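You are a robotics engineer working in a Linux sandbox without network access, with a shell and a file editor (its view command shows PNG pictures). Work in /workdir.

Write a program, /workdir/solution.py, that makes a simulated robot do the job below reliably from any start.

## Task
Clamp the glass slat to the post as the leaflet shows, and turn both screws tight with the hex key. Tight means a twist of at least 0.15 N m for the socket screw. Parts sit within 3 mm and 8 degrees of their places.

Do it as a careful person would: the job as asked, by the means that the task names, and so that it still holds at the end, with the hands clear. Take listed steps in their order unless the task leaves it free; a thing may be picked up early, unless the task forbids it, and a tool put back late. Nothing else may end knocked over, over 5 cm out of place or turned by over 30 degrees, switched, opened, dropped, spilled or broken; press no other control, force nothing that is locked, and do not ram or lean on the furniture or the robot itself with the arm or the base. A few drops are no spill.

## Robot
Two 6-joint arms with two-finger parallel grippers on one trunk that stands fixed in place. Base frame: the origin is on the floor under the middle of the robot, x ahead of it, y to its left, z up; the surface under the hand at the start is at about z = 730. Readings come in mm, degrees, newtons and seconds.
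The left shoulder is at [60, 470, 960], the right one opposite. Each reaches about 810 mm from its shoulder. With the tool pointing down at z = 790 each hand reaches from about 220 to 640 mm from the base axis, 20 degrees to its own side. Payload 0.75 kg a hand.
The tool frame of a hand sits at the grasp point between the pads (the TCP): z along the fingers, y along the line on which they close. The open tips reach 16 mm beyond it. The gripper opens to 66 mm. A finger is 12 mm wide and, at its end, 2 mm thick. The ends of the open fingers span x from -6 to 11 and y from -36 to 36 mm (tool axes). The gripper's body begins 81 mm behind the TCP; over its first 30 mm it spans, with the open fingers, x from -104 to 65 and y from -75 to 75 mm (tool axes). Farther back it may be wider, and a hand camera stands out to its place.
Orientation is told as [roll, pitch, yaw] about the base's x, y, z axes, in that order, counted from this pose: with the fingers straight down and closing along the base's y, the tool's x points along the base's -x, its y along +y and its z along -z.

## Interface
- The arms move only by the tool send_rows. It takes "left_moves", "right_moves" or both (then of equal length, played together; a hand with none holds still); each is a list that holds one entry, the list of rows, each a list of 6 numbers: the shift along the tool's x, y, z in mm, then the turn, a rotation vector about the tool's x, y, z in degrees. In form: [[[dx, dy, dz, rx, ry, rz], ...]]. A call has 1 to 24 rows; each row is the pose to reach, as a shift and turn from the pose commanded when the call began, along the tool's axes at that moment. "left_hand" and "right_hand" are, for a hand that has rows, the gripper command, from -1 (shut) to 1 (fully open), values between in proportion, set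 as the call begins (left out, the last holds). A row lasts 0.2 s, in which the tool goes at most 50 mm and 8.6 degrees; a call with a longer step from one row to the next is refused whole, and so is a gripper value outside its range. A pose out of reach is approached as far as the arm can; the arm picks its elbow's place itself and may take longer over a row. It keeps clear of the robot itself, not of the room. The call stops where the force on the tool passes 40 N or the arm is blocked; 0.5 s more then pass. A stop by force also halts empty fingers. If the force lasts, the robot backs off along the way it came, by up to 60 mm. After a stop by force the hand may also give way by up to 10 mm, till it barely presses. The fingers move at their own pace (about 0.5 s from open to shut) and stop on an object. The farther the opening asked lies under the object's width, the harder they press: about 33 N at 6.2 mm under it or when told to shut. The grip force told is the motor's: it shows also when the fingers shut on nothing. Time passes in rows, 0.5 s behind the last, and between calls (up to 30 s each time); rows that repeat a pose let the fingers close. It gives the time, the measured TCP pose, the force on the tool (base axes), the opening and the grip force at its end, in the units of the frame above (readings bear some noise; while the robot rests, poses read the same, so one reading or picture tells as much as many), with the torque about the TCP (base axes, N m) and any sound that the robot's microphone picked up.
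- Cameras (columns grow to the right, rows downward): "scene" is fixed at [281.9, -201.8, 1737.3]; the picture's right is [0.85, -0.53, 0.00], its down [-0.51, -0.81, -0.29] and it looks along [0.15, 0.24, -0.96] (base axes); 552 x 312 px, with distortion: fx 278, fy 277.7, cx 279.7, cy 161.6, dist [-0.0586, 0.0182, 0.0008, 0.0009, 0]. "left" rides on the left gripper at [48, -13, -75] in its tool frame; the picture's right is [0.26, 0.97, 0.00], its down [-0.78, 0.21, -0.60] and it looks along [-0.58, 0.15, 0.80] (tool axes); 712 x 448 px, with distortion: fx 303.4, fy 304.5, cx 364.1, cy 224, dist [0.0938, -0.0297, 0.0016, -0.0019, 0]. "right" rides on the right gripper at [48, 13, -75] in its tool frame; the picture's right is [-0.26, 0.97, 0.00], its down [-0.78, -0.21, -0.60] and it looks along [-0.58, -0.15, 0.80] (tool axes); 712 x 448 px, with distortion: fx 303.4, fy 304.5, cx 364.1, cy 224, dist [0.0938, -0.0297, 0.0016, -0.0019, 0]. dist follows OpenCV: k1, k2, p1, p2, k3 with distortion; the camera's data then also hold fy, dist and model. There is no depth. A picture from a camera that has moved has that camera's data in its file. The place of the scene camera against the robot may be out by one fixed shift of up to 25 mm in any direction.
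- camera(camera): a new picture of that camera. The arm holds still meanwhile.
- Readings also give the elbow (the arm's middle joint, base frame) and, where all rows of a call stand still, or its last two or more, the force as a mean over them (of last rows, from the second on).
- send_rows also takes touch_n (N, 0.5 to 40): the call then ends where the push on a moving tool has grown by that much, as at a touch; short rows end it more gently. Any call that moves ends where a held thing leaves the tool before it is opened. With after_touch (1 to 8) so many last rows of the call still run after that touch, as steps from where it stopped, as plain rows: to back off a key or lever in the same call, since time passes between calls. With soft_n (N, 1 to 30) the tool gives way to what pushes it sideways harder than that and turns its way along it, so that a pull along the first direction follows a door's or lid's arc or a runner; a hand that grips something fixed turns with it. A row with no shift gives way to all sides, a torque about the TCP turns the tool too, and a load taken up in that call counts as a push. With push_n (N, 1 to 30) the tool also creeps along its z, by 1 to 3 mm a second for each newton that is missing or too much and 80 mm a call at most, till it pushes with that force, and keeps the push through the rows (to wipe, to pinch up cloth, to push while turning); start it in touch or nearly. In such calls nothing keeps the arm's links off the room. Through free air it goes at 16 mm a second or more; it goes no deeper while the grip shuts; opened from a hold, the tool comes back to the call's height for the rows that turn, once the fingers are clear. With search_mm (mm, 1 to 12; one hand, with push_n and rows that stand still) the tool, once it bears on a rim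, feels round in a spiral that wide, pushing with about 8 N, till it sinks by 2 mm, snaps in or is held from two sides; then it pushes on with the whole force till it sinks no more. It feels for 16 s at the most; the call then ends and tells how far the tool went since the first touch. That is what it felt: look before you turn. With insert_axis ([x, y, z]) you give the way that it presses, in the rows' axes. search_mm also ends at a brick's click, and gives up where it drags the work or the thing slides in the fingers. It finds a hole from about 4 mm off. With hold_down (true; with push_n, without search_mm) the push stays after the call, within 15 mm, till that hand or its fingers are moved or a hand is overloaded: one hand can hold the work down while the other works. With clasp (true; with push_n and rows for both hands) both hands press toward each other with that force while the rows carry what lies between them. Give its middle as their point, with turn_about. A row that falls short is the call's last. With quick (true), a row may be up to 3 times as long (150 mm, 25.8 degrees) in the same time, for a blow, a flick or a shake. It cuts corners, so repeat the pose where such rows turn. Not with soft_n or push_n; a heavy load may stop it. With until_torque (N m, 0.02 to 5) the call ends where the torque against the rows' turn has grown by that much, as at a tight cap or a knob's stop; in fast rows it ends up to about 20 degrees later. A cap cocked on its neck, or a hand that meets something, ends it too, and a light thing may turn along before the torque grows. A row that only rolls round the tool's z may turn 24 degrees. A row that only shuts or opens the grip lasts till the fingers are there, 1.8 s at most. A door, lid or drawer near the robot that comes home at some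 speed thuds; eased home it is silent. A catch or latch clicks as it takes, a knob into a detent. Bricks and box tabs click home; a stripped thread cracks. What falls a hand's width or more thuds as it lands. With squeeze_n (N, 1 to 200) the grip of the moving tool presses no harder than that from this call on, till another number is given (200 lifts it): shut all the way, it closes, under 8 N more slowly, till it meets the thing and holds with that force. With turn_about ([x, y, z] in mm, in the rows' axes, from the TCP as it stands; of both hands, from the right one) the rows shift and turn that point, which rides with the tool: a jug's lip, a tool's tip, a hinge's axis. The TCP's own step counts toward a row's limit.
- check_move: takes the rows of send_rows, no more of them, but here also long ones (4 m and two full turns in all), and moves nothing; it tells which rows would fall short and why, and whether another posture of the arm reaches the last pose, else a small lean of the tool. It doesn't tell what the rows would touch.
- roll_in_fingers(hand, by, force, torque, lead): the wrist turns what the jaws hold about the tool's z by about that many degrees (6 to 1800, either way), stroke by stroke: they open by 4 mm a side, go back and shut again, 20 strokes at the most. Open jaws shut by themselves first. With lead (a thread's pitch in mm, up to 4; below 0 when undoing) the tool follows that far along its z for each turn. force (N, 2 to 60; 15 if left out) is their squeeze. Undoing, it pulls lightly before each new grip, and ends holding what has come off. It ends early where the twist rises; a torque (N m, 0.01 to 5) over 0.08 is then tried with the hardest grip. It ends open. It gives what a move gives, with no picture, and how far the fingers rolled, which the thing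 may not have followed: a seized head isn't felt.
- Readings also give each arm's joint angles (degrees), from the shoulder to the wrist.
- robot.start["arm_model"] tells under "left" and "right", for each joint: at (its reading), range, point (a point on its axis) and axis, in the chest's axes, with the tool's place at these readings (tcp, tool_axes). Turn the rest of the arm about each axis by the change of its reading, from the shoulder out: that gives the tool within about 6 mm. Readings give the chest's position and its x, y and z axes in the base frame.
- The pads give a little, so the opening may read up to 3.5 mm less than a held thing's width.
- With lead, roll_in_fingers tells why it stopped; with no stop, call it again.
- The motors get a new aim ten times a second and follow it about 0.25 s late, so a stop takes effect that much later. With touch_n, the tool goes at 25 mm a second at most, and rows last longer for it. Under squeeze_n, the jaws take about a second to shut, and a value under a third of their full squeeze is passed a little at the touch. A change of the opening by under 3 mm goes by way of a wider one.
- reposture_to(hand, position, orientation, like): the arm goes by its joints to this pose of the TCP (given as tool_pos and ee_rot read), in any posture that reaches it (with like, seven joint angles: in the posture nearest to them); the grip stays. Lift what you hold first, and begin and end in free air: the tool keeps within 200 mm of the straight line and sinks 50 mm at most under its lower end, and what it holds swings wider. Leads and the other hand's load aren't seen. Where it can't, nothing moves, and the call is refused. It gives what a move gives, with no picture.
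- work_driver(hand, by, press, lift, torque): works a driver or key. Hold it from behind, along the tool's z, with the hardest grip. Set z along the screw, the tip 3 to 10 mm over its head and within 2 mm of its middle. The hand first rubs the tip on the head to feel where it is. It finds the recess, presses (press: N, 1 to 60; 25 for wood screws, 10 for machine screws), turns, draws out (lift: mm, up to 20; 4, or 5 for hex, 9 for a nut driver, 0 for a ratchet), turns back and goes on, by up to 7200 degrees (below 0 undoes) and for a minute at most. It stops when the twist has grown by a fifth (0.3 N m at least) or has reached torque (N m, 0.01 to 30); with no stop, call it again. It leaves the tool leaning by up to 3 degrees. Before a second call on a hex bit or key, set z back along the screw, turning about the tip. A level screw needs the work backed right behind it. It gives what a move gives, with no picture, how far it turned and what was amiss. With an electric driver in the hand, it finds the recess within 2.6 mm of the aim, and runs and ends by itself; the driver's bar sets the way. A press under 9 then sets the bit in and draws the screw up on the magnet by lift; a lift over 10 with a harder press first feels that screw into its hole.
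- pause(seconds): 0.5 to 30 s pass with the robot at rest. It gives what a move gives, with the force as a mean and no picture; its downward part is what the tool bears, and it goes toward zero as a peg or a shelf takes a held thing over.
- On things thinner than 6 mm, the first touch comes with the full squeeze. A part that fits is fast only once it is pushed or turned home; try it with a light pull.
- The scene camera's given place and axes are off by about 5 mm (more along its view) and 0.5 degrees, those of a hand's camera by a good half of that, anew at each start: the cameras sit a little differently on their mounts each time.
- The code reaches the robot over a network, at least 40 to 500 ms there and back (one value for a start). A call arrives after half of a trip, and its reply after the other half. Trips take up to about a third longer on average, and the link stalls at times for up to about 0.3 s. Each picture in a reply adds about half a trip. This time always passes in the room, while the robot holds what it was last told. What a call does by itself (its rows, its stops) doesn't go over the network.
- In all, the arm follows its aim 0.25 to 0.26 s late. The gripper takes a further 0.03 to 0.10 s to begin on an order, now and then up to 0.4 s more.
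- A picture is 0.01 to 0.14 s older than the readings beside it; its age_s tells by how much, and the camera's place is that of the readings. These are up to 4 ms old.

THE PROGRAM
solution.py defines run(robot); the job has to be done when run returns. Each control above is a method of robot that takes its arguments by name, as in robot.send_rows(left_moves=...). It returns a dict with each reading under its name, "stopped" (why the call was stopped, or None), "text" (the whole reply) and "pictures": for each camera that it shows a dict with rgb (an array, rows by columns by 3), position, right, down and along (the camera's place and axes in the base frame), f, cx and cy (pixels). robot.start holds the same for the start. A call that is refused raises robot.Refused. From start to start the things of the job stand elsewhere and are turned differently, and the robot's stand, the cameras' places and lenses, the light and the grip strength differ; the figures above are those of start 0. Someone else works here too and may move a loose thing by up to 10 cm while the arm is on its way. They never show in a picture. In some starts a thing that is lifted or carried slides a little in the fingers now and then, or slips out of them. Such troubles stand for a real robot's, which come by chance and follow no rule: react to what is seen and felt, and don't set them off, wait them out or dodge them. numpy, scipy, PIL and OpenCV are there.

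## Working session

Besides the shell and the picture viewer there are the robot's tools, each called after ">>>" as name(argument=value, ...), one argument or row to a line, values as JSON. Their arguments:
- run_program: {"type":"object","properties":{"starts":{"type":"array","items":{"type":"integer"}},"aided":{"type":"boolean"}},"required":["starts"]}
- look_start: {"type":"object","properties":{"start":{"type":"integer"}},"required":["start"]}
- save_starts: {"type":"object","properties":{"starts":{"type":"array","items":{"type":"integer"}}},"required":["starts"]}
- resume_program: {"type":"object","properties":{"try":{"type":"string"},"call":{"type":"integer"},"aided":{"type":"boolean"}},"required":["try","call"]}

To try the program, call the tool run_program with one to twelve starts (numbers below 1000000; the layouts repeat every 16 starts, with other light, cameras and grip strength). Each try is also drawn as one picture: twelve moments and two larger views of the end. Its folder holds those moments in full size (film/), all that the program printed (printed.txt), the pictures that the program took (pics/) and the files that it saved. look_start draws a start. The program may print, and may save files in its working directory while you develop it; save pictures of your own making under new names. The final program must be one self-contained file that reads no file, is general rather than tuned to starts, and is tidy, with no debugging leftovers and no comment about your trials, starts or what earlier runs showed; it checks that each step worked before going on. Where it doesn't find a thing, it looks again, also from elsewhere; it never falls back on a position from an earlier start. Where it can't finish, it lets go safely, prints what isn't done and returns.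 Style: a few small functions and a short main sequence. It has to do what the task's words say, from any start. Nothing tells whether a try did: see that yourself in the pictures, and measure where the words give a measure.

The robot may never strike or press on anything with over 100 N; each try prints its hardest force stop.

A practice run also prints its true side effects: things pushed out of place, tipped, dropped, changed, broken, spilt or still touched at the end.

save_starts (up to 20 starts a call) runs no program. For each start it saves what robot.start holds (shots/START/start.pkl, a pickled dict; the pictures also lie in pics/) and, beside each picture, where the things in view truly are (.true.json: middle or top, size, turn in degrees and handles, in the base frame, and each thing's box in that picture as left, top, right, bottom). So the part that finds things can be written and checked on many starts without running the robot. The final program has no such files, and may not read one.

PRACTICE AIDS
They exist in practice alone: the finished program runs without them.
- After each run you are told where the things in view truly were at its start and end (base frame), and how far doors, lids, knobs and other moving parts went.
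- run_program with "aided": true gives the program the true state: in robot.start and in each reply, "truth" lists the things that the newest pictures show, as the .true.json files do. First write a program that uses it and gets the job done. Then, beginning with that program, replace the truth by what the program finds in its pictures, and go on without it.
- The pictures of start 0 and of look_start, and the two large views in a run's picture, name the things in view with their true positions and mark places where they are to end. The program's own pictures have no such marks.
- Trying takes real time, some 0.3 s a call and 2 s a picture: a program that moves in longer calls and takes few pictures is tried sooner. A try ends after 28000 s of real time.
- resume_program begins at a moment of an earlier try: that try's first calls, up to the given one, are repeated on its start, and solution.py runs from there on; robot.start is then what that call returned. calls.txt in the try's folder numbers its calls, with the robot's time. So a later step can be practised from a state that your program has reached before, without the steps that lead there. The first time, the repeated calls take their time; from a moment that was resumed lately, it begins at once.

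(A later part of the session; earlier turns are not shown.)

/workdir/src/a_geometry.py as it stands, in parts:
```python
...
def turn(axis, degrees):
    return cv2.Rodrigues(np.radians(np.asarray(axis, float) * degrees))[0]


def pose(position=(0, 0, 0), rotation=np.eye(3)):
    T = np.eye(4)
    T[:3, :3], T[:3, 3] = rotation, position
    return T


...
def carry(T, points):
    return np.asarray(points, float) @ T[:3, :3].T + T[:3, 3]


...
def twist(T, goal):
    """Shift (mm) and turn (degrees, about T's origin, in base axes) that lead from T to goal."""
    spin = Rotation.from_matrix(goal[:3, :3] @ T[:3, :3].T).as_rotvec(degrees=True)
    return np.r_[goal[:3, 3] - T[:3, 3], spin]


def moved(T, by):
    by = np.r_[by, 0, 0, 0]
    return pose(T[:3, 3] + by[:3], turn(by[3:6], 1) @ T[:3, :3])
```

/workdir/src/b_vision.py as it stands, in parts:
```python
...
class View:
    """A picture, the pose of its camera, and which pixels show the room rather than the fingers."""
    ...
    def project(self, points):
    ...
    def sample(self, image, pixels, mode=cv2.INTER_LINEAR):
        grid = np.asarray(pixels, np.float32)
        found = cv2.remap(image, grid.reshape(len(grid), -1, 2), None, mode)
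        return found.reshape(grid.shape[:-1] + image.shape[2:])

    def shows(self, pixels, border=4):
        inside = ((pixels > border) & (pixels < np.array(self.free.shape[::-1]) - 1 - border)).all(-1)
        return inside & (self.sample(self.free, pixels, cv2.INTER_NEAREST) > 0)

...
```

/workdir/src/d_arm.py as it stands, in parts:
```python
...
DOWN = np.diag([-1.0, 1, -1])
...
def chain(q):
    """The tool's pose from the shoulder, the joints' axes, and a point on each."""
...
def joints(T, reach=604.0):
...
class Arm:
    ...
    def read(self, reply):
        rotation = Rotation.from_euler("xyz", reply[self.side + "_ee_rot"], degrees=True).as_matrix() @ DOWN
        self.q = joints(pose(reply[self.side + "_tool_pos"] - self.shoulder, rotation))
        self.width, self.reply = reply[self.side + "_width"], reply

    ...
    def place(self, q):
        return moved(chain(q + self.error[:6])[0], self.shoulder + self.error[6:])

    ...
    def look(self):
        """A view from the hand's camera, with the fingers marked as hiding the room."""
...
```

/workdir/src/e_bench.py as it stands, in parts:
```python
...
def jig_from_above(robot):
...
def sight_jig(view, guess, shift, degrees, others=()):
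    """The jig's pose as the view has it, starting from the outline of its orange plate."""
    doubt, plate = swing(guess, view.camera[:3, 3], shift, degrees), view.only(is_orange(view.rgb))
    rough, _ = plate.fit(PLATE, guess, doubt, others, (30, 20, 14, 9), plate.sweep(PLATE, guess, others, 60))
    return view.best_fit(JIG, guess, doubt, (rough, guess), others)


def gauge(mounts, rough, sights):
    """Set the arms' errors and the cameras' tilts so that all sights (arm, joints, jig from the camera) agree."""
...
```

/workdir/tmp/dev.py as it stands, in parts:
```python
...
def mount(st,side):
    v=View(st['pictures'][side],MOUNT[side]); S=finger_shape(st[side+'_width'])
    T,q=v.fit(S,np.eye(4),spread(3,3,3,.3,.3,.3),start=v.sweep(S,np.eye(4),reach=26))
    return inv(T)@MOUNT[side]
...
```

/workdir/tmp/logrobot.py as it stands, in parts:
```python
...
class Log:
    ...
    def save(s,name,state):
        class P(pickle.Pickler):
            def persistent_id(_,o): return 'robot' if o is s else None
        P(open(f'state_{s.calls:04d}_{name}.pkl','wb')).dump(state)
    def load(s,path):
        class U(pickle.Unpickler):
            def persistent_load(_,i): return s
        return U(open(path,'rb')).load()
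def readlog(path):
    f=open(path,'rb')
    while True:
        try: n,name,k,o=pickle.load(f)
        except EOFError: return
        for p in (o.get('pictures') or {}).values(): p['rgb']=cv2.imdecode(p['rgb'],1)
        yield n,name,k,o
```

```bash
cd /workdir; cat runs/014_start3/dbg.txt; for k in 0 1 2; do cat runs/014_*/dbg.txt | grep " K $k" | cut -d' ' -f2- | head -12; done; cat runs/014_*/dbg.txt | grep " K " | python3 -c "
import sys,re,numpy as np
D={}
for l in sys.stdin:
    k=l.split()[2]; h=[float(x) for x in re.search(r'h \[(.*?)\]',l).group(1).split()]; D.setdefault(k,[]).append(h)
for k,v in D.items(): v=np.array(v); print(k,np.sqrt((v**2).mean(0)).round(2),np.sort(v[:,-1]))
"; grep -h -E "^\[[0-9]+\] (left|right)" runs/014_*/dbg.txt | awk '{printf "%s ",$3}'
```

```text
[4] left 0.31 [-16.9 -28.7  -6.1  -2.4   0.6   0.4]
[6] left 0.35 [-16.4 -53.7   5.9  -3.1   3.1   0.2]
[8] left 0.26 [-13.4 -37.6   8.9  -2.3   1.9   0.4]
[10] left 0.28 [ -7.7 -32.6   7.2  -2.3   2.2   1.1]
[12] left 0.14 [-17.8  -9.   -5.3  -2.    2.    0.2]
[14] left 0.24 [-14.    8.1  -1.8  -2.2  -0.7   0.7]
[16] left 0.22 [-14.2 -39.   11.   -4.6   1.7  -0.8]
[18] left 0.26 [ -1.9 -65.6 -23.3  -6.7  -0.6  -0.8]
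[20] left 0.32 [-17.7 -32.3   0.6  -3.1   2.    0.2]
K 0 h [3.5 0.7 1.4 1.3 0.6] z [-1.3 -0.3  1.3 -1.4 -0.3] r 0.27
K 0 h [2.1 0.6 0.3 1.2 0.9] z [-2.9 -1.9 -0.3  0.8  0.1] r 0.23
K 0 h [2.6 3.3 1.  2.7 2. ] z [ 0.3 -0.4  1.5  3.1 -2.4] r 0.45
K 0 h [0.3 1.5 1.6 1.  1.1] z [-0.3 -1.4 -0.8  0.6 -0.1] r 0.34
K 0 h [4.1 2.1 1.8 1.1 1.2] z [-3.4 -1.7  1.5  1.6  0.4] r 0.14
K 0 h [0.6 1.1 0.5 1.1 0.6] z [-0.6  0.2 -0.8  0.2 -0.9] r 0.46
K 0 h [1.3 1.9 0.1 0.7 0.2] z [-0.8  0.3  1.2 -1.  -0.1] r 0.24
K 0 h [0.5 2.  2.3 0.3 1.2] z [ 1.9 -0.  -2.7 -0.9  1.6] r 0.31
K 0 h [2.  1.7 1.5 1.1 1.6] z [-0.6 -0.6  1.7  0.4 -0.7] r 0.24
K 0 h [2.3 1.3 0.6 0.8 1.2] z [-0.6  0.7 -0.9  0.3  1.5] r 0.14
K 0 h [2.  0.5 0.7 2.8 0.8] z [ 0.4  0.7  0.3 -0.4 -0.7] r 0.17
K 0 h [0.6 0.9 1.  1.7 1.5] z [ 0.  -0.4 -0.  -1.7  1.5] r 0.35
K 1 h [3.1 0.9 0.5 0.8 0.5] z [-0.3 -0.1  0.3 -0.1 -0.6] r 0.33
K 1 h [3.7 1.9 1.3 1.7 2.3] z [-2.   1.5  0.3 -0.1  3.5] r 0.4
K 1 h [1.9 2.1 0.3 1.  0.8] z [-1.3 -1.8  0.3  0.3  0.5] r 0.41
K 1 h [3.8 3.3 2.3 1.3 2.7] z [-0.   3.1 -2.8 -0.7  3.9] r 0.76
K 1 h [2.  1.3 0.9 0.1 0.9] z [-1.4 -1.5  2.1  0.4  0.1] r 0.4
K 1 h [2.4 0.8 1.8 0.5 0.6] z [-0.2  1.1  0.7  0.2 -0.8] r 0.89
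K 1 h [1.7 2.6 1.5 0.8 0.7] z [ 1.2 -1.1  0.2 -0.2  4.3] r 0.26
K 1 h [1.2 1.4 0.9 0.2 0.7] z [-0.8 -0.3  0.2 -1.   0.8] r 0.35
K 1 h [3.5 0.8 1.5 0.5 0.2] z [-0.4 -0.6  1.   0.   0.2] r 0.62
K 1 h [2.1 1.6 0.9 1.5 1. ] z [-1.5 -0.5 -0.5  1.8  0.7] r 0.44
K 1 h [1.2 0.5 1.7 0.9 1. ] z [-0.4 -0.2  0.2  0.4  0.1] r 0.48
K 1 h [2.6 2.7 2.  0.8 0.6] z [ 0.4  0.   0.4 -0.1 -0.9] r 0.63
K 2 h [2.6 2.  0.9 2.1 0.9] z [ 1.5  0.6  0.9 -0.5  1.5] r 0.23
K 2 h [2.  0.8 1.1 1.  1.8] z [ 2.6  0.9 -0.  -0.3  1.4] r 0.51
K 2 h [2.4 1.2 1.6 0.2 1.8] z [1.7 1.1 0.8 0.6 1.1] r 0.23
K 2 h [1.2 1.7 1.3 1.2 0.5] z [1.2 1.  0.9 0.5 2.1] r 0.19
K 2 h [0.3 0.7 1.4 0.2 0.3] z [ 1.9  0.7 -0.  -0.2 -0.8] r 0.19
K 2 h [2.1 2.4 1.  1.2 1.1] z [ 1.4  1.8  0.5  1.4 -0.1] r 0.35
K 2 h [1.2 0.9 0.5 1.8 0.5] z [ 2.  -0.7  0.7  1.7  0.6] r 0.15
K 2 h [2.4 1.4 1.4 1.5 0.9] z [ 0.9  0.1 -1.3  0.9  0.5] r 0.5
K 2 h [2.3 0.8 0.7 0.4 0.9] z [ 2.6 -0.8 -0.3 -0.   0.8] r 0.38
K 2 h [1.9 2.4 2.  0.7 0.5] z [ 1.8  3.7  0.6 -0.5  0. ] r 0.2
K 2 h [1.4 0.8 1.3 1.8 0.4] z [1.1 0.1 1.7 0.6 0.5] r 0.3
K 2 h [0.8 1.2 0.7 1.2 0.6] z [ 1.3  0.9 -0.2  0.   0.9] r 0.15
0 [2.67 1.44 1.41 1.32 1.38] [0.2 0.2 0.4 0.5 0.6 0.6 0.7 0.7 0.8 0.8 0.9 1.1 1.1 1.2 1.2 1.2 1.2 1.5
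 1.5 1.6 1.6 1.6 1.7 1.7 2.  2.1 2.3 3. ]
1 [2.3  1.76 1.19 0.84 1.02] [0.1 0.2 0.2 0.3 0.3 0.4 0.4 0.5 0.6 0.6 0.7 0.7 0.7 0.8 0.8 0.8 0.9 0.9
 0.9 0.9 1.  1.  1.  1.  1.4 1.5 2.3 2.7]
2 [1.69 1.61 1.19 1.22 1.12] [0.3 0.4 0.5 0.5 0.5 0.5 0.6 0.6 0.7 0.8 0.8 0.9 0.9 0.9 0.9 0.9 1.  1.1
 1.1 1.2 1.2 1.3 1.4 1.5 1.5 1.8 1.8 2.5]
0.89 0.88 0.86 0.86 0.86 0.86 0.84 0.84 0.77 0.79 0.84 0.83 0.82 0.84 0.83 0.82 0.82 0.81 0.81 0.8 0.76 0.76 0.81 0.78 0.85 0.86 0.82 0.81 0.78 0.84 0.83 0.84 0.8 0.8 0.82 0.79 0.86 0.86 0.86 0.83 0.87 0.84 0.88 0.84 0.81 0.83 0.87 0.84 0.83 0.84 0.81 0.8 0.83 0.77 0.89 0.88 0.83 0.85 0.89 0.89 0.31 0.35 0.26 0.28 0.14 0.24 0.22 0.26 0.32 0.89 0.88 0.84 0.81 0.9 0.88 0.89 0.88 0.83 0.84 0.86 0.83 0.84 0.85 0.8 0.81 0.83 0.78 0.88 0.88 0.83 0.85 0.87 0.88 
```

```bash
cd /workdir; cat > tmp/an9.py <<'E'
import sys,glob; sys.path[:0]=['/workdir/tmp','/workdir/src']
from e_bench import *
from logrobot import readlog
from dev import save
np.set_printoptions(suppress=True,precision=2,linewidth=220,formatter={'float':lambda x:f'{x:5.2f}'})
def Q(o):
    return joints(pose(o['right_tool_pos']-np.array([60,-470,960.]),Rotation.from_euler("xyz", o["right_ee_rot"], degrees=True).as_matrix() @ DOWN))
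prev=None;c=0
for n,name,k,o in readlog('runs/014_start2/log.pk'):
    if name=='send_rows' and n>46 and n<83:
        r=np.array(k['right_moves'][0][-1]); q0=Q(prev); T=chain(q0)[0]@moved(pose(),r)
        print(n,len(k['right_moves'][0]),'cmd',joints(T)-q0,'got',Q(o)-q0)
    if name!='camera': prev=o
ims=[o['pictures'][k['camera']]['rgb'] for n,name,k,o in readlog('runs/014_start3/log.pk') if name=='camera']
save(ims[:4],2)
E
python3 tmp/an9.py
```

```text
47 15 cmd [56.43 51.17 -48.81  1.03 -2.60 76.10] got [56.97 50.49 -48.82 -0.11 -2.04 76.50]
48 4 cmd [-0.70  1.94 -1.98 -0.10 -1.29 -0.53] got [-0.65  1.90 -1.09 -0.13 -1.55 -0.41]
49 4 cmd [-0.32  0.76 -0.05  0.09 -0.30 -0.34] got [-0.36  0.54 -0.06  0.06 -0.66 -0.42]
50 4 cmd [-0.17  0.72 -0.17  0.01  0.00 -0.15] got [-0.09  0.75 -0.13  0.04 -0.19 -0.14]
51 4 cmd [-0.21  0.27 -0.20 -0.03  0.07 -0.15] got [-0.27  0.47 -0.27 -0.05  0.18 -0.16]
52 4 cmd [ 0.02  0.05 -0.19  0.06 -0.09 -0.04] got [-0.07  0.13 -0.13  0.14 -0.00 -0.10]
53 4 cmd [-4.73 -13.27 19.98 -0.18 -7.58 -5.92] got [-4.69 -13.64 19.55 -0.06 -7.35 -5.91]
54 4 cmd [-0.54  2.16 -2.68 -0.08 -0.03  0.10] got [-0.42  2.01 -1.60 -0.13 -0.56  0.08]
55 4 cmd [-0.36  0.78 -0.07 -0.01 -0.02 -0.00] got [-0.37  0.86 -0.47 -0.01  0.03  0.01]
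56 4 cmd [-0.16  0.55 -0.02 -0.00 -0.01 -0.00] got [-0.10  0.73 -0.14 -0.08  0.03  0.10]
57 4 cmd [-0.13  0.18 -0.14 -0.00 -0.00  0.00] got [-0.15  0.03  0.04 -0.00 -0.05 -0.16]
58 4 cmd [-0.02  0.29 -0.23 -0.00 -0.01 -0.00] got [-0.01  0.38 -0.32 -0.00  0.08 -0.01]
59 3 cmd [ 0.92 -2.13 -1.44  0.24  3.72  0.88] got [ 0.93 -2.66 -0.65  0.23  3.64  1.34]
60 4 cmd [-0.05  1.15  1.79 -0.08 -1.96 -0.34] got [-0.21  1.71  0.16  0.02 -1.52 -0.86]
61 4 cmd [ 0.27 -0.04  0.73  0.07 -0.97  0.73] got [ 0.12  0.12  0.65 -0.02 -0.89  0.56]
62 4 cmd [ 0.10  0.11  0.47 -0.05 -0.77 -0.05] got [-0.07  0.06  0.51  0.02 -0.58 -0.02]
63 4 cmd [ 0.19  0.15  0.14 -0.07 -0.55 -0.04] got [ 0.19  0.09  0.25  0.03 -0.77  0.05]
64 4 cmd [-0.16  0.10  0.02 -0.20 -0.01 -0.06] got [ 0.05  0.02  0.14 -0.07 -0.24  0.05]
65 6 cmd [ 9.05 11.17 -24.59  0.08 13.55  9.24] got [ 9.21 11.30 -24.61 -0.11 14.10  9.33]
66 4 cmd [-0.78  1.49 -1.75  0.16 -1.40 -0.91] got [-0.69  1.62 -1.27 -0.05 -1.57 -0.72]
67 4 cmd [-0.36  0.71  0.28  0.20 -0.09 -0.40] got [-0.37  0.61  0.14  0.14 -0.72 -0.55]
68 4 cmd [-0.21  0.46  0.03 -0.01  0.10 -0.09] got [-0.19  0.40  0.04 -0.01  0.06 -0.12]
69 4 cmd [-0.13  0.37 -0.41 -0.00 -0.22 -0.09] got [-0.21  0.44 -0.16  0.11  0.08 -0.24]
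70 4 cmd [-0.01  0.12 -0.22 -0.10 -0.21  0.05] got [-0.10  0.39 -0.67 -0.04  0.01 -0.07]
71 4 cmd [-2.84 -9.70 13.90  0.00 -4.98 -4.26] got [-2.83 -9.99 13.47  0.01 -4.73 -3.86]
72 4 cmd [-0.43  2.01 -2.37 -0.12 -0.23  0.08] got [-0.31  1.97 -1.28  0.01 -0.68 -0.17]
73 4 cmd [-0.42  0.68 -0.09 -0.01 -0.02 -0.00] got [-0.40  0.53 -0.06 -0.06 -0.41  0.07]
74 4 cmd [-0.17  0.57 -0.07 -0.00 -0.01 -0.00] got [-0.17  0.71 -0.21  0.03  0.07 -0.10]
75 4 cmd [-0.12  0.24 -0.15 -0.00 -0.00 -0.00] got [-0.04  0.07 -0.02  0.00 -0.04 -0.05]
76 4 cmd [-0.12  0.32 -0.19 -0.00 -0.01 -0.00] got [-0.17  0.46 -0.35 -0.05  0.23  0.24]
77 4 cmd [-0.96 -2.05 -1.41 -0.10  3.44 -0.91] got [-1.04 -2.39 -0.77  0.04  3.23 -0.88]
78 4 cmd [ 0.06  1.04  1.77 -0.09 -1.55 -0.16] got [ 0.02  1.21  0.71 -0.09 -1.49 -0.11]
79 4 cmd [ 0.04  0.24  0.31  0.05 -0.73 -0.03] got [-0.01  0.26  0.34  0.01 -0.60 -0.06]
80 4 cmd [ 0.04  0.20  0.28  0.06 -0.66  0.01] got [ 0.04  0.40 -0.16 -0.06 -0.17  0.04]
81 4 cmd [-0.03 -0.01  0.51  0.13 -0.69  0.01] got [-0.05  0.16  0.98  0.24 -1.21 -0.20]
82 4 cmd [-0.02 -2.01 -0.80 -0.14  0.35  0.19] got [-0.03  0.08 -0.76 -0.02  0.54  0.03]
```

View /workdir/tmp/a.png

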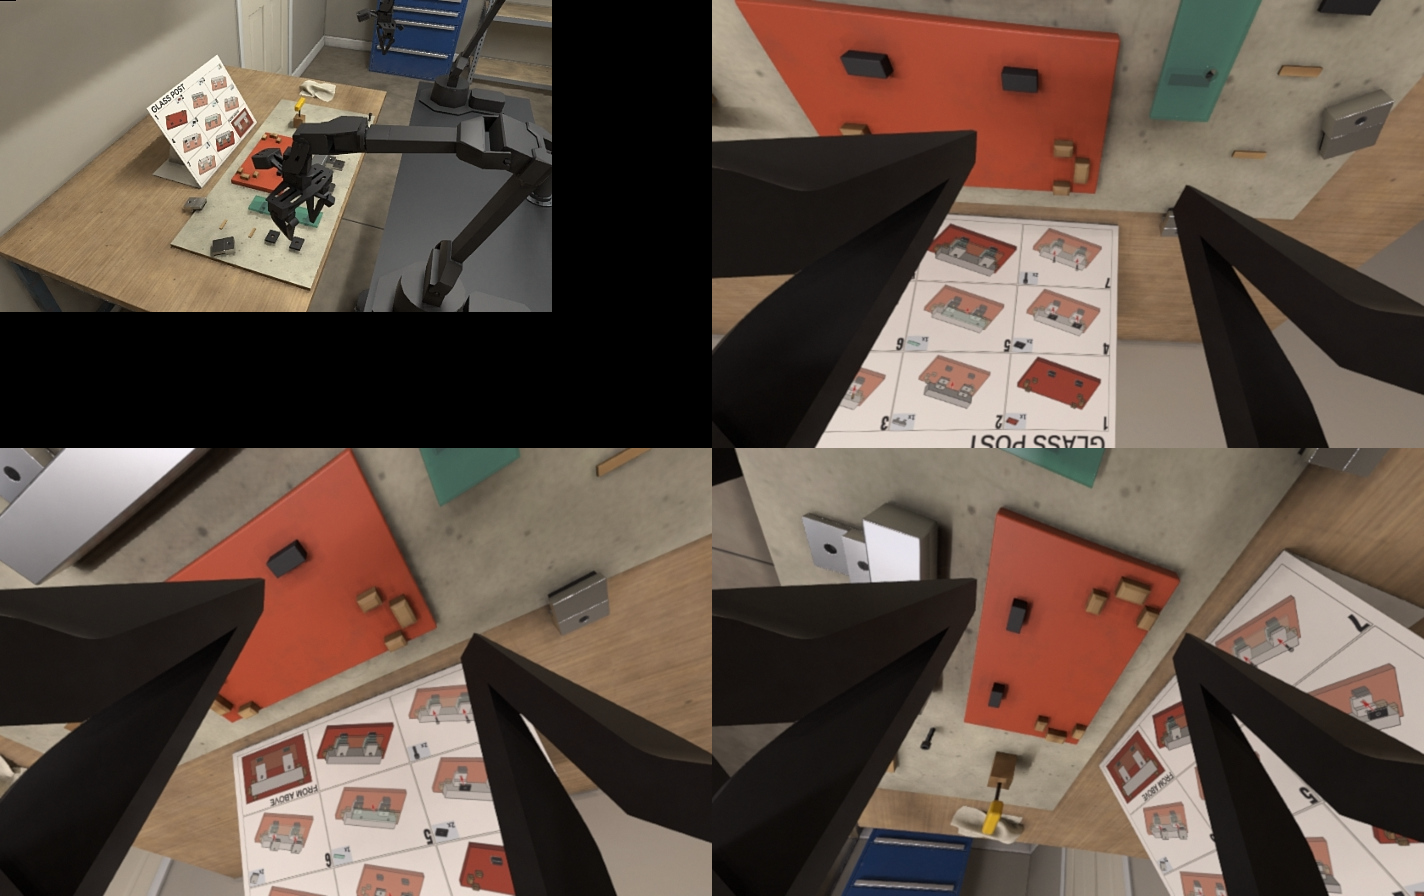

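```bash
cd /workdir; cat > tmp/an10.py <<'E'
import sys,glob; sys.path[:0]=['/workdir/tmp','/workdir/src']
from e_bench import *
from logrobot import readlog
np.set_printoptions(suppress=True,precision=2,linewidth=220,formatter={'float':lambda x:f'{x:5.2f}'})
def T(o,s): return pose(o[s+'_tool_pos'],Rotation.from_euler("xyz", o[s+"_ee_rot"], degrees=True).as_matrix() @ DOWN)
prev=None;c=0
for n,name,k,o in readlog('runs/014_start2/log.pk'):
    if name=='camera' and k['camera']!='scene':
        s=k['camera']; p=o['pictures'][s]
        if c==0: print([x for x in o if x!='truth'],list(p))
        c+=1; print(n,s,carry(inv(T(prev,s)),p['position']), np.array(p['along'])@T(prev,s)[:3,:3]*57.3)
    if name!='camera':
        if 14<n<20 and 'right_moves' in k: print('idle',joints(moved(T(o,'left'),(-60,-470,-960))))
        prev=o
    if n==50: print(o['text'][:900])
E
python3 tmp/an10.py
```

```text
['stopped', 'text', 'taken', 'pictures'] ['position', 'right', 'down', 'along', 'f', 'cx', 'cy', 'fy', 'dist', 'model', 'age_s', 'rgb']
4 left [47.57 -13.42 -75.04] [-33.09  8.93 45.92]
6 left [47.71 -12.01 -75.75] [-33.11  8.61 45.97]
8 left [47.99 -12.07 -75.69] [-33.14  8.80 45.91]
10 left [47.93 -12.34 -75.14] [-33.11  8.88 45.91]
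12 left [47.19 -12.57 -75.40] [-33.05  8.78 45.98]
14 left [47.68 -11.74 -75.50] [-33.10  8.68 45.96]
idle [ 2.45 -15.17 117.19  0.39 78.58 24.57]
17 right [46.62 12.10 -73.45] [-33.02 -8.83 45.99]
idle [ 2.48 -15.24 117.29  0.39 78.55 24.60]
19 right [48.55 10.81 -74.43] [-33.09 -8.52 46.00]
21 right [49.93 11.14 -74.39] [-33.26 -8.54 45.87]
23 right [49.12 11.34 -74.72] [-33.08 -8.86 45.94]
25 right [46.90 11.96 -73.89] [-33.13 -8.92 45.89]
27 right [48.02 10.91 -74.46] [-33.07 -8.68 45.98]
30 right [47.67 11.97 -73.90] [-33.05 -8.75 45.98]
32 right [48.13 10.44 -74.53] [-33.06 -8.80 45.96]
34 right [47.84 10.44 -74.33] [-33.00 -8.90 45.99]
36 right [46.29 11.41 -74.74] [-33.05 -8.76 45.98]
39 left [46.87 -13.46 -74.81] [-33.11  8.65 45.95]
41 left [47.06 -11.44 -75.69] [-33.05  8.82 45.97]
43 left [47.02 -12.92 -75.76] [-33.08  8.46 46.01]
45 left [47.19 -11.98 -75.97] [-33.05  8.75 45.99]
time: 76.2
left_tool_pos: [323.7, 485.3, 1005.1]
left_ee_rot: [-0.3, 1.1, -22.0]
left_force: [4.0, -0.2, 0.1]
left_moment: [0.02, -0.13, 0.01]
left_width: 66.0
left_grasp_force: 0.1
left_joint angles: [-3.2, -16.1, 0.0, 117.6, -0.2, 79.6, -25.1]
left_elbow: [32.7, 470.2, 1265.4]
right_tool_pos: [364.0, -48.8, 877.4]
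right_ee_rot: [1.9, 4.7, 2.4]
right_force: [-2.5, -2.6, 1.1]
right_moment: [-0.15, 0.19, -0.04]
right_width: 66.1
right_grasp_force: 0.1
right_joint angles: [52.3, 39.1, 0.0, 66.2, 5.0, 76.4, 48.7]
right_elbow: [204.8, -287.9, 1154.7]
right joints allow a turn about the tool's z of: [120.0, -220.0]
chest position: [-0.1, -0.2, 960.0]
chest axes: [[1.0, 0.0, 0.0], [0.0, 1.0, 0.0], [0.0, 0.0, 1.0]]
```

```bash
cd /workdir; cat > tmp/an11.py <<'E'
import sys,glob; sys.path[:0]=['/workdir/tmp','/workdir/src']
from e_bench import *
from logrobot import readlog
np.set_printoptions(suppress=True,precision=2,linewidth=220,formatter={'float':lambda x:f'{x:5.2f}'})
class Fake:
    def camera(s,camera): return s.o
for st in (2,6,9,12):
    log=list(readlog(f'runs/014_start{st}/log.pk')); R=Fake(); R.start=log[0][3]
    arms={s:Arm(R,s) for s in('left','right')}; mounts={a:a.mount for a in arms.values()}; S=[[],[],[]]
    given={s:inv(a.tool)@View(R.start['pictures'][s]).camera for s,a in arms.items()}
    for n,name,k,o in log[1:28]:
        R.o=o
        if name=='send_rows':
            for a in arms.values(): a.read(o)
        elif k['camera']=='scene': jig=rough=jig_from_above(R)
        else:
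            a=arms[k['camera']]; v=a.look(); first=not any(s[0] is a for s in S[0]); T,f=sight_jig(v,jig,*((10,4) if first else (5,1.5)))
            qc=joints(moved(View(o['pictures'][a.side]).camera@inv(given[a.side]),-a.shoulder)); qj=np.delete(a.reply[a.side+'_joint angles'],2)*(1,1,1,-1,1,-1)
            if st==2: print(n,'cam-q',qc-a.q,'joint-q',qj-a.q,o['taken'] if n==4 else '')
            for s,q in zip(S,(a.q,qc,qj)): s.append((a,q,inv(v.camera)@T))
            jig=gauge(mounts,rough,S[0])
    for s in S[:2]:
        jig=gauge(mounts,rough,s); r=np.array([twist(a.place(q)@a.mount@T,jig) for a,q,T in s]); print(st,np.sqrt((r**2).mean(0)))
E
python3 tmp/an11.py
```

```text
4 cam-q [-0.03  0.15 -0.15  0.11  0.09 -0.27] joint-q [125.05  0.08 -0.13 -0.07  0.13  0.04] 
6 cam-q [ 0.10 -0.08  0.15 -0.09 -0.08  0.18] joint-q [96.64  0.03 -0.01 -0.07  0.06  0.00] 
8 cam-q [ 0.09  0.02 -0.02  0.02 -0.11  0.09] joint-q [75.98 -0.02  0.04  0.09  0.00 -0.06] 
10 cam-q [ 0.03  0.01  0.11  0.20 -0.20 -0.14] joint-q [88.71 -0.04 -0.03  0.11  0.07 -0.03] 
12 cam-q [ 0.05  0.10 -0.15  0.02  0.10 -0.00] joint-q [103.65  0.09 -0.06 -0.12  0.10  0.13] 
14 cam-q [ 0.10  0.12 -0.15  0.02  0.04  0.20] joint-q [81.64  0.08 -0.12  0.06  0.07  0.07] 
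17 cam-q [ 0.02  0.31 -0.35  0.01  0.14 -0.02] joint-q [-0.05  0.09 -0.16 13.25  0.15 -82.24] 
19 cam-q [-0.09 -0.32  0.61  0.16 -0.21 -0.39] joint-q [ 0.03  0.03 -0.02 -11.18  0.08 17.71] 
21 cam-q [-0.28 -0.55  1.06  0.21 -0.47 -0.64] joint-q [-0.02  0.01  0.03 -17.81 -0.04 108.45] 
23 cam-q [-0.07 -0.27  0.54  0.03 -0.28 -0.17] joint-q [-0.03 -0.00 -0.06 -37.45  0.11 67.25] 
25 cam-q [ 0.02  0.25 -0.37 -0.10  0.15  0.11] joint-q [ 0.02 -0.08  0.03 19.69 -0.06 -138.45] 
27 cam-q [-0.02 -0.26  0.49  0.07 -0.20 -0.18] joint-q [ 0.00  0.02 -0.01 -7.15  0.03 -27.66] 
2 [ 0.33  0.26  0.35  0.10  0.17  0.15]
2 [ 0.19  0.32  0.31  0.12  0.13  0.03]
6 [ 0.43  0.41  0.30  0.08  0.09  0.11]
6 [ 0.21  0.18  0.14  0.06  0.08  0.04]
9 [ 0.23  0.23  0.21  0.06  0.07  0.07]
9 [ 0.21  0.26  0.27  0.10  0.10  0.05]
12 [ 0.34  0.29  0.42  0.09  0.12  0.12]
12 [ 0.28  0.32  0.23  0.10  0.09  0.06]
```

```bash
cd /workdir; cat > tmp/an12.py <<'E'
import sys,glob; sys.path[:0]=['/workdir/tmp','/workdir/src']
from e_bench import *
from logrobot import readlog
np.set_printoptions(suppress=True,precision=2,linewidth=220,formatter={'float':lambda x:f'{x:5.2f}'})
def T(o,s='right'): return pose(o[s+'_tool_pos']-np.array([60,-470,960.]),Rotation.from_euler("xyz", o[s+"_ee_rot"], degrees=True).as_matrix() @ DOWN)
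J=lambda o:np.delete(o['right_joint angles'],2)*(1,1,1,1,1,1)
for st in (2,6,9):
    L=[x for x in readlog(f'runs/014_start{st}/log.pk') if x[1]!='camera']; R=[]
    for (n0,_,_,p),(n,name,k,o) in zip(L,L[1:]):
        if n>46:
            R.append(twist(chain(J(o))[0],T(o)))
            if (n-47)//6%3==1 and (n-47)%6>=2 and st<9:
                r=np.array(k['right_moves'][0][-1]); G=T(p)@moved(pose(),r); e=turn(Z,-J(p)[0])@(T(o)[:3,3]-G[:3,3])
                print(n,'cmd',joints(G)-joints(T(p)),'got',J(o)-J(p),'err r,t,z',e)
    print(st,np.mean(R,0),np.std(R,0))
E
python3 tmp/an12.py
```

```text
55 cmd [-0.36  0.78 -0.07 -0.01 -0.02 -0.00] got [-0.40  0.80 -0.40  0.00  0.00  0.00] err r,t,z [ 1.91 -0.15  1.30]
56 cmd [-0.16  0.55 -0.02 -0.00 -0.01 -0.00] got [-0.10  0.70 -0.10 -0.10  0.00  0.10] err r,t,z [ 0.19  0.25 -0.97]
57 cmd [-0.13  0.18 -0.14 -0.00 -0.00  0.00] got [-0.20  0.10 -0.10  0.00  0.00 -0.10] err r,t,z [-0.57 -0.21  0.45]
58 cmd [-0.02  0.29 -0.23 -0.00 -0.01 -0.00] got [ 0.00  0.30 -0.20  0.00  0.00 -0.10] err r,t,z [ 0.06  0.08 -0.27]
73 cmd [-0.42  0.68 -0.09 -0.01 -0.02 -0.00] got [-0.40  0.50 -0.10  0.00 -0.40  0.10] err r,t,z [ 1.39 -0.05  1.17]
74 cmd [-0.17  0.57 -0.07 -0.00 -0.01 -0.00] got [-0.10  0.70 -0.10 -0.10  0.00  0.00] err r,t,z [ 0.21  0.13 -0.55]
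75 cmd [-0.12  0.24 -0.15 -0.00 -0.00 -0.00] got [-0.10  0.10 -0.10  0.00  0.00 -0.10] err r,t,z [-0.28  0.67  0.94]
76 cmd [-0.12  0.32 -0.19 -0.00 -0.01 -0.00] got [-0.10  0.50 -0.30  0.00  0.30  0.20] err r,t,z [-0.20 -0.56 -0.50]
91 cmd [-0.27  0.71 -0.17 -0.00 -0.02 -0.00] got [-0.20  0.60 -0.10 -0.10 -0.20 -0.10] err r,t,z [ 0.38  0.21  0.53]
92 cmd [-0.20  0.62 -0.29 -0.00 -0.01 -0.00] got [-0.10  0.60 -0.40  0.00  0.00 -0.10] err r,t,z [ 0.07  0.29  0.24]
93 cmd [-0.13  0.36 -0.20 -0.00 -0.01 -0.00] got [-0.20  0.60 -0.50  0.00  0.20  0.10] err r,t,z [ 0.90 -0.47 -0.61]
94 cmd [-0.00 -0.00  0.54  0.00 -0.00  0.00] got [-0.10  0.10  0.00 -0.10 -0.10 -0.10] err r,t,z [ 2.97 -0.08  2.32]
109 cmd [-0.33  0.95 -0.20 -0.00 -0.03 -0.00] got [-0.30  1.30 -1.00 -0.10  0.30  0.00] err r,t,z [ 1.68  0.70 -0.49]
110 cmd [-0.25  0.32  0.02 -0.00 -0.01  0.00] got [-0.10  0.10  0.00  0.00 -0.10  0.00] err r,t,z [ 1.01  0.63  2.60]
111 cmd [-0.17  0.52 -0.01 -0.00 -0.01 -0.00] got [-0.30  0.60  0.00  0.00  0.00 -0.10] err r,t,z [-0.13 -0.39 -0.90]
112 cmd [-0.00  0.07 -0.10 -0.00 -0.00 -0.00] got [ 0.00  0.00  0.00  0.00 -0.10  0.00] err r,t,z [-0.38 -0.09 -0.17]
2 [ 0.12 -0.03 -0.03 -0.00 -0.06 -0.06] [ 0.26  0.25  0.33  0.05  0.05  0.05]
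55 cmd [-0.31  0.85 -0.37 -0.01 -0.02  0.00] got [-0.20  1.10 -0.80  0.20  0.00  0.00] err r,t,z [ 2.36  1.13  0.38]
56 cmd [-0.34  0.36  0.01 -0.01 -0.01  0.00] got [-0.30  0.40 -0.30 -0.10  0.20  0.10] err r,t,z [ 0.51 -0.17  0.20]
57 cmd [-0.07  0.31 -0.05  0.00 -0.00 -0.00] got [-0.10  0.10  0.00  0.00 -0.10  0.00] err r,t,z [ 0.31 -0.00  2.60]
58 cmd [-0.05  0.52 -0.14  0.00 -0.01 -0.00] got [-0.10  0.50  0.00  0.00 -0.30  0.10] err r,t,z [ 0.20 -0.08 -0.69]
73 cmd [-0.30  0.56 -0.02 -0.01 -0.02  0.00] got [-0.50  0.80 -0.30  0.20 -0.20  0.00] err r,t,z [ 1.48 -1.22 -0.89]
74 cmd [-0.05  0.28  0.01 -0.00 -0.00 -0.00] got [-0.10  0.20 -0.10  0.20 -0.20 -0.20] err r,t,z [ 1.01  0.38  1.20]
75 cmd [-0.16  0.36  0.01 -0.00 -0.01  0.00] got [-0.10  0.30  0.20  0.00  0.00 -0.10] err r,t,z [-0.82  0.50 -0.74]
76 cmd [-0.11  0.17 -0.25 -0.00 -0.00  0.00] got [-0.10  0.40 -0.60  0.00  0.40  0.00] err r,t,z [ 0.39  0.13 -0.25]
91 cmd [-0.28  0.24  1.11  0.00 -0.00  0.00] got [-0.30  0.40 -0.10  0.20  0.20 -0.20] err r,t,z [ 6.06 -0.08  5.03]
92 cmd [-0.19  0.59 -0.69 -0.00  0.00  0.00] got [-0.40  0.40  0.10 -0.10  0.00  0.00] err r,t,z [-3.96 -1.12 -2.25]
93 cmd [-0.00  0.52 -0.74 -0.00 -0.00  0.00] got [ 0.00  0.70 -0.70  0.00  0.20  0.00] err r,t,z [-1.72 -0.28 -2.24]
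94 cmd [ 0.00  0.06 -0.07 -0.00 -0.00  0.00] got [ 0.00  0.20 -0.10  0.00  0.10  0.00] err r,t,z [-0.03 -0.05 -0.44]
109 cmd [-0.03  0.62 -0.36  0.00 -0.01 -0.00] got [ 0.00  1.00 -0.70 -0.20  0.10  0.40] err r,t,z [ 0.95 -0.37 -1.21]
110 cmd [-0.12  0.29 -0.13 -0.00 -0.01 -0.00] got [-0.10  0.10  0.00  0.00 -0.40 -0.10] err r,t,z [ 1.10  0.42  1.31]
111 cmd [-0.15  0.38 -0.01  0.00 -0.01 -0.00] got [-0.10  0.20  0.00 -0.10 -0.10  0.00] err r,t,z [ 0.47  0.26  1.01]
112 cmd [-0.07  0.24 -0.03  0.00 -0.00 -0.00] got [ 0.00  0.70 -0.30  0.00  0.40  0.10] err r,t,z [-0.52  0.05 -2.60]
6 [ 0.05  0.02 -0.08  0.00 -0.05 -0.04] [ 0.24  0.25  0.31  0.05  0.05  0.06]
9 [ 0.10 -0.02 -0.06 -0.00 -0.05 -0.04] [ 0.29  0.27  0.32  0.05  0.05  0.06]
```

```bash
cd /workdir
cat > tmp/replay.py <<'E'
import sys,glob,pickle; sys.path[:0]=['/workdir/tmp','/workdir/src']
from logrobot import readlog
from dev import draw,save
from e_bench import *
class Fake:
    def camera(s,camera): return s.o
def state(path,R=None):
    class U(pickle.Unpickler):
        def persistent_load(_,i): return R
    return U(open(path,'rb')).load()
def views(d,lo=0,hi=9999):
    """yield (call number, arm, view, truth) using the calibrated arms of the run"""
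    R=Fake(); st=state(sorted(glob.glob(d+'/state_*'))[0],R); arms=st[0] if isinstance(st,tuple) else st.arms; A={a.side:a for a in arms}; truth={}
    for n,name,k,o in readlog(d+'/log.pk'):
        R.o=o
        if 'left_tool_pos' in o:
            for a in arms: a.read(o)
        if name=='camera' and k['camera']!='scene' and lo<=n<=hi: yield n,A[k['camera']],A[k['camera']].look(),o.get('truth'),st
E
python3 - <<'E'
import sys; sys.path[:0]=['/workdir/tmp']
from replay import *
ims=[]
for s in (2,6,9,12):
    for n,a,v,t,st in views(f'/workdir/runs/014_start{s}',29):
        if n in(30,34,39,43): ims.append(cv2.resize(np.rot90(v.rgb,2).astype(np.uint8),(400,252),interpolation=cv2.INTER_AREA))
save(ims,4)
for s in (2,6,9,11,12,14,15):
    D={}
    for n,a,v,t,st in views(f'/workdir/runs/014_start{s}',29):
        if not t: continue
        t=t['things'] if isinstance(t,dict) else t
        j=[x for x in t if x['name']=='clamping jig']
        if j: off=np.r_[st[1][:2,3]-j[0]['centre'][:2],0]
        for x in t:
            dz={'safety pin':(0,0,0),'socket screw':(0,0,12),'hex key':(0,0,50),'glass slat':(0,0,4),'rubber pad':(0,12,3),'cream job board':(-140,-140,-16)}.get(x['name'])
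            if dz is None: continue
            p=v.project(np.array([x['centre']])+off+dz)
            if v.shows(p)[0]: D.setdefault(x['name'].split()[-1],[]).append(v.sample(v.rgb,p)[0].astype(int))
    print(s,off,' | '.join(k+' '+' '.join(','.join(map(str,c)) for c in c[:3]) for k,c in D.items()))
E
```

```text
2 [ 6.81 -5.71  0.  ] pin 104,75,29 123,108,76 101,75,27 | screw 41,41,35 40,38,31 21,19,18 | board 106,99,79 117,108,88 155,144,117 | key 195,155,46 182,141,26 136,99,18 | slat 72,104,86 73,108,88 | pad 40,37,33 27,25,24 44,41,37
6 [-1.63  0.22  0.  ] screw 63,61,60 46,46,42 41,43,40 | board 92,93,91 77,78,75 99,99,87 | pin 103,79,26 105,85,28 89,69,31 | key 211,178,60 214,182,64 168,138,26 | slat 76,115,94 69,105,88 | pad 41,39,38 29,28,25 40,38,37
9 [0.41 3.41 0.  ] pin 126,94,35 136,102,34 111,81,28 | screw 62,61,57 35,33,33 71,68,64 | board 112,108,103 79,73,62 86,78,65 | key 224,179,64 215,170,60 156,119,25 | slat 76,108,91 74,105,90 | pad 41,37,36 29,27,26 44,40,39
11 [-0.94 -5.33  0.  ] pin 75,59,19 112,89,31 144,125,72 | screw 59,60,56 20,22,22 33,33,32 | board 159,160,141 145,145,127 | key 194,168,55 191,162,38 182,152,33 | slat 83,120,100 87,123,101 | pad 44,40,39 37,33,32 51,48,44
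12 [  9.17 -10.83   0.  ] pin 102,86,62 131,90,28 99,78,41 | screw 33,29,28 27,24,20 51,43,40 | board 183,165,134 163,146,118 193,174,142 | key 217,169,57 210,160,43 157,113,21 | slat 84,120,96 88,124,100 | pad 47,42,39 30,27,23 53,48,45
14 [ 3.34 -1.83  0.  ] screw 68,64,59 33,31,29 35,33,27 | board 154,143,116 150,139,112 152,142,118 | pin 115,92,48 110,96,67 | key 215,172,63 184,147,39 154,116,20 | slat 63,96,81 66,99,84 | pad 33,33,32 24,24,22 39,40,38
15 [-6.28  4.38  0.  ] screw 47,44,37 45,42,36 50,44,37 | board 133,133,127 74,68,55 | pin 101,81,43 113,92,51 84,61,20 | key 201,158,41 189,150,42 131,99,26 | slat 71,103,86 70,102,85 | pad 42,40,39 28,27,23 45,41,39
```

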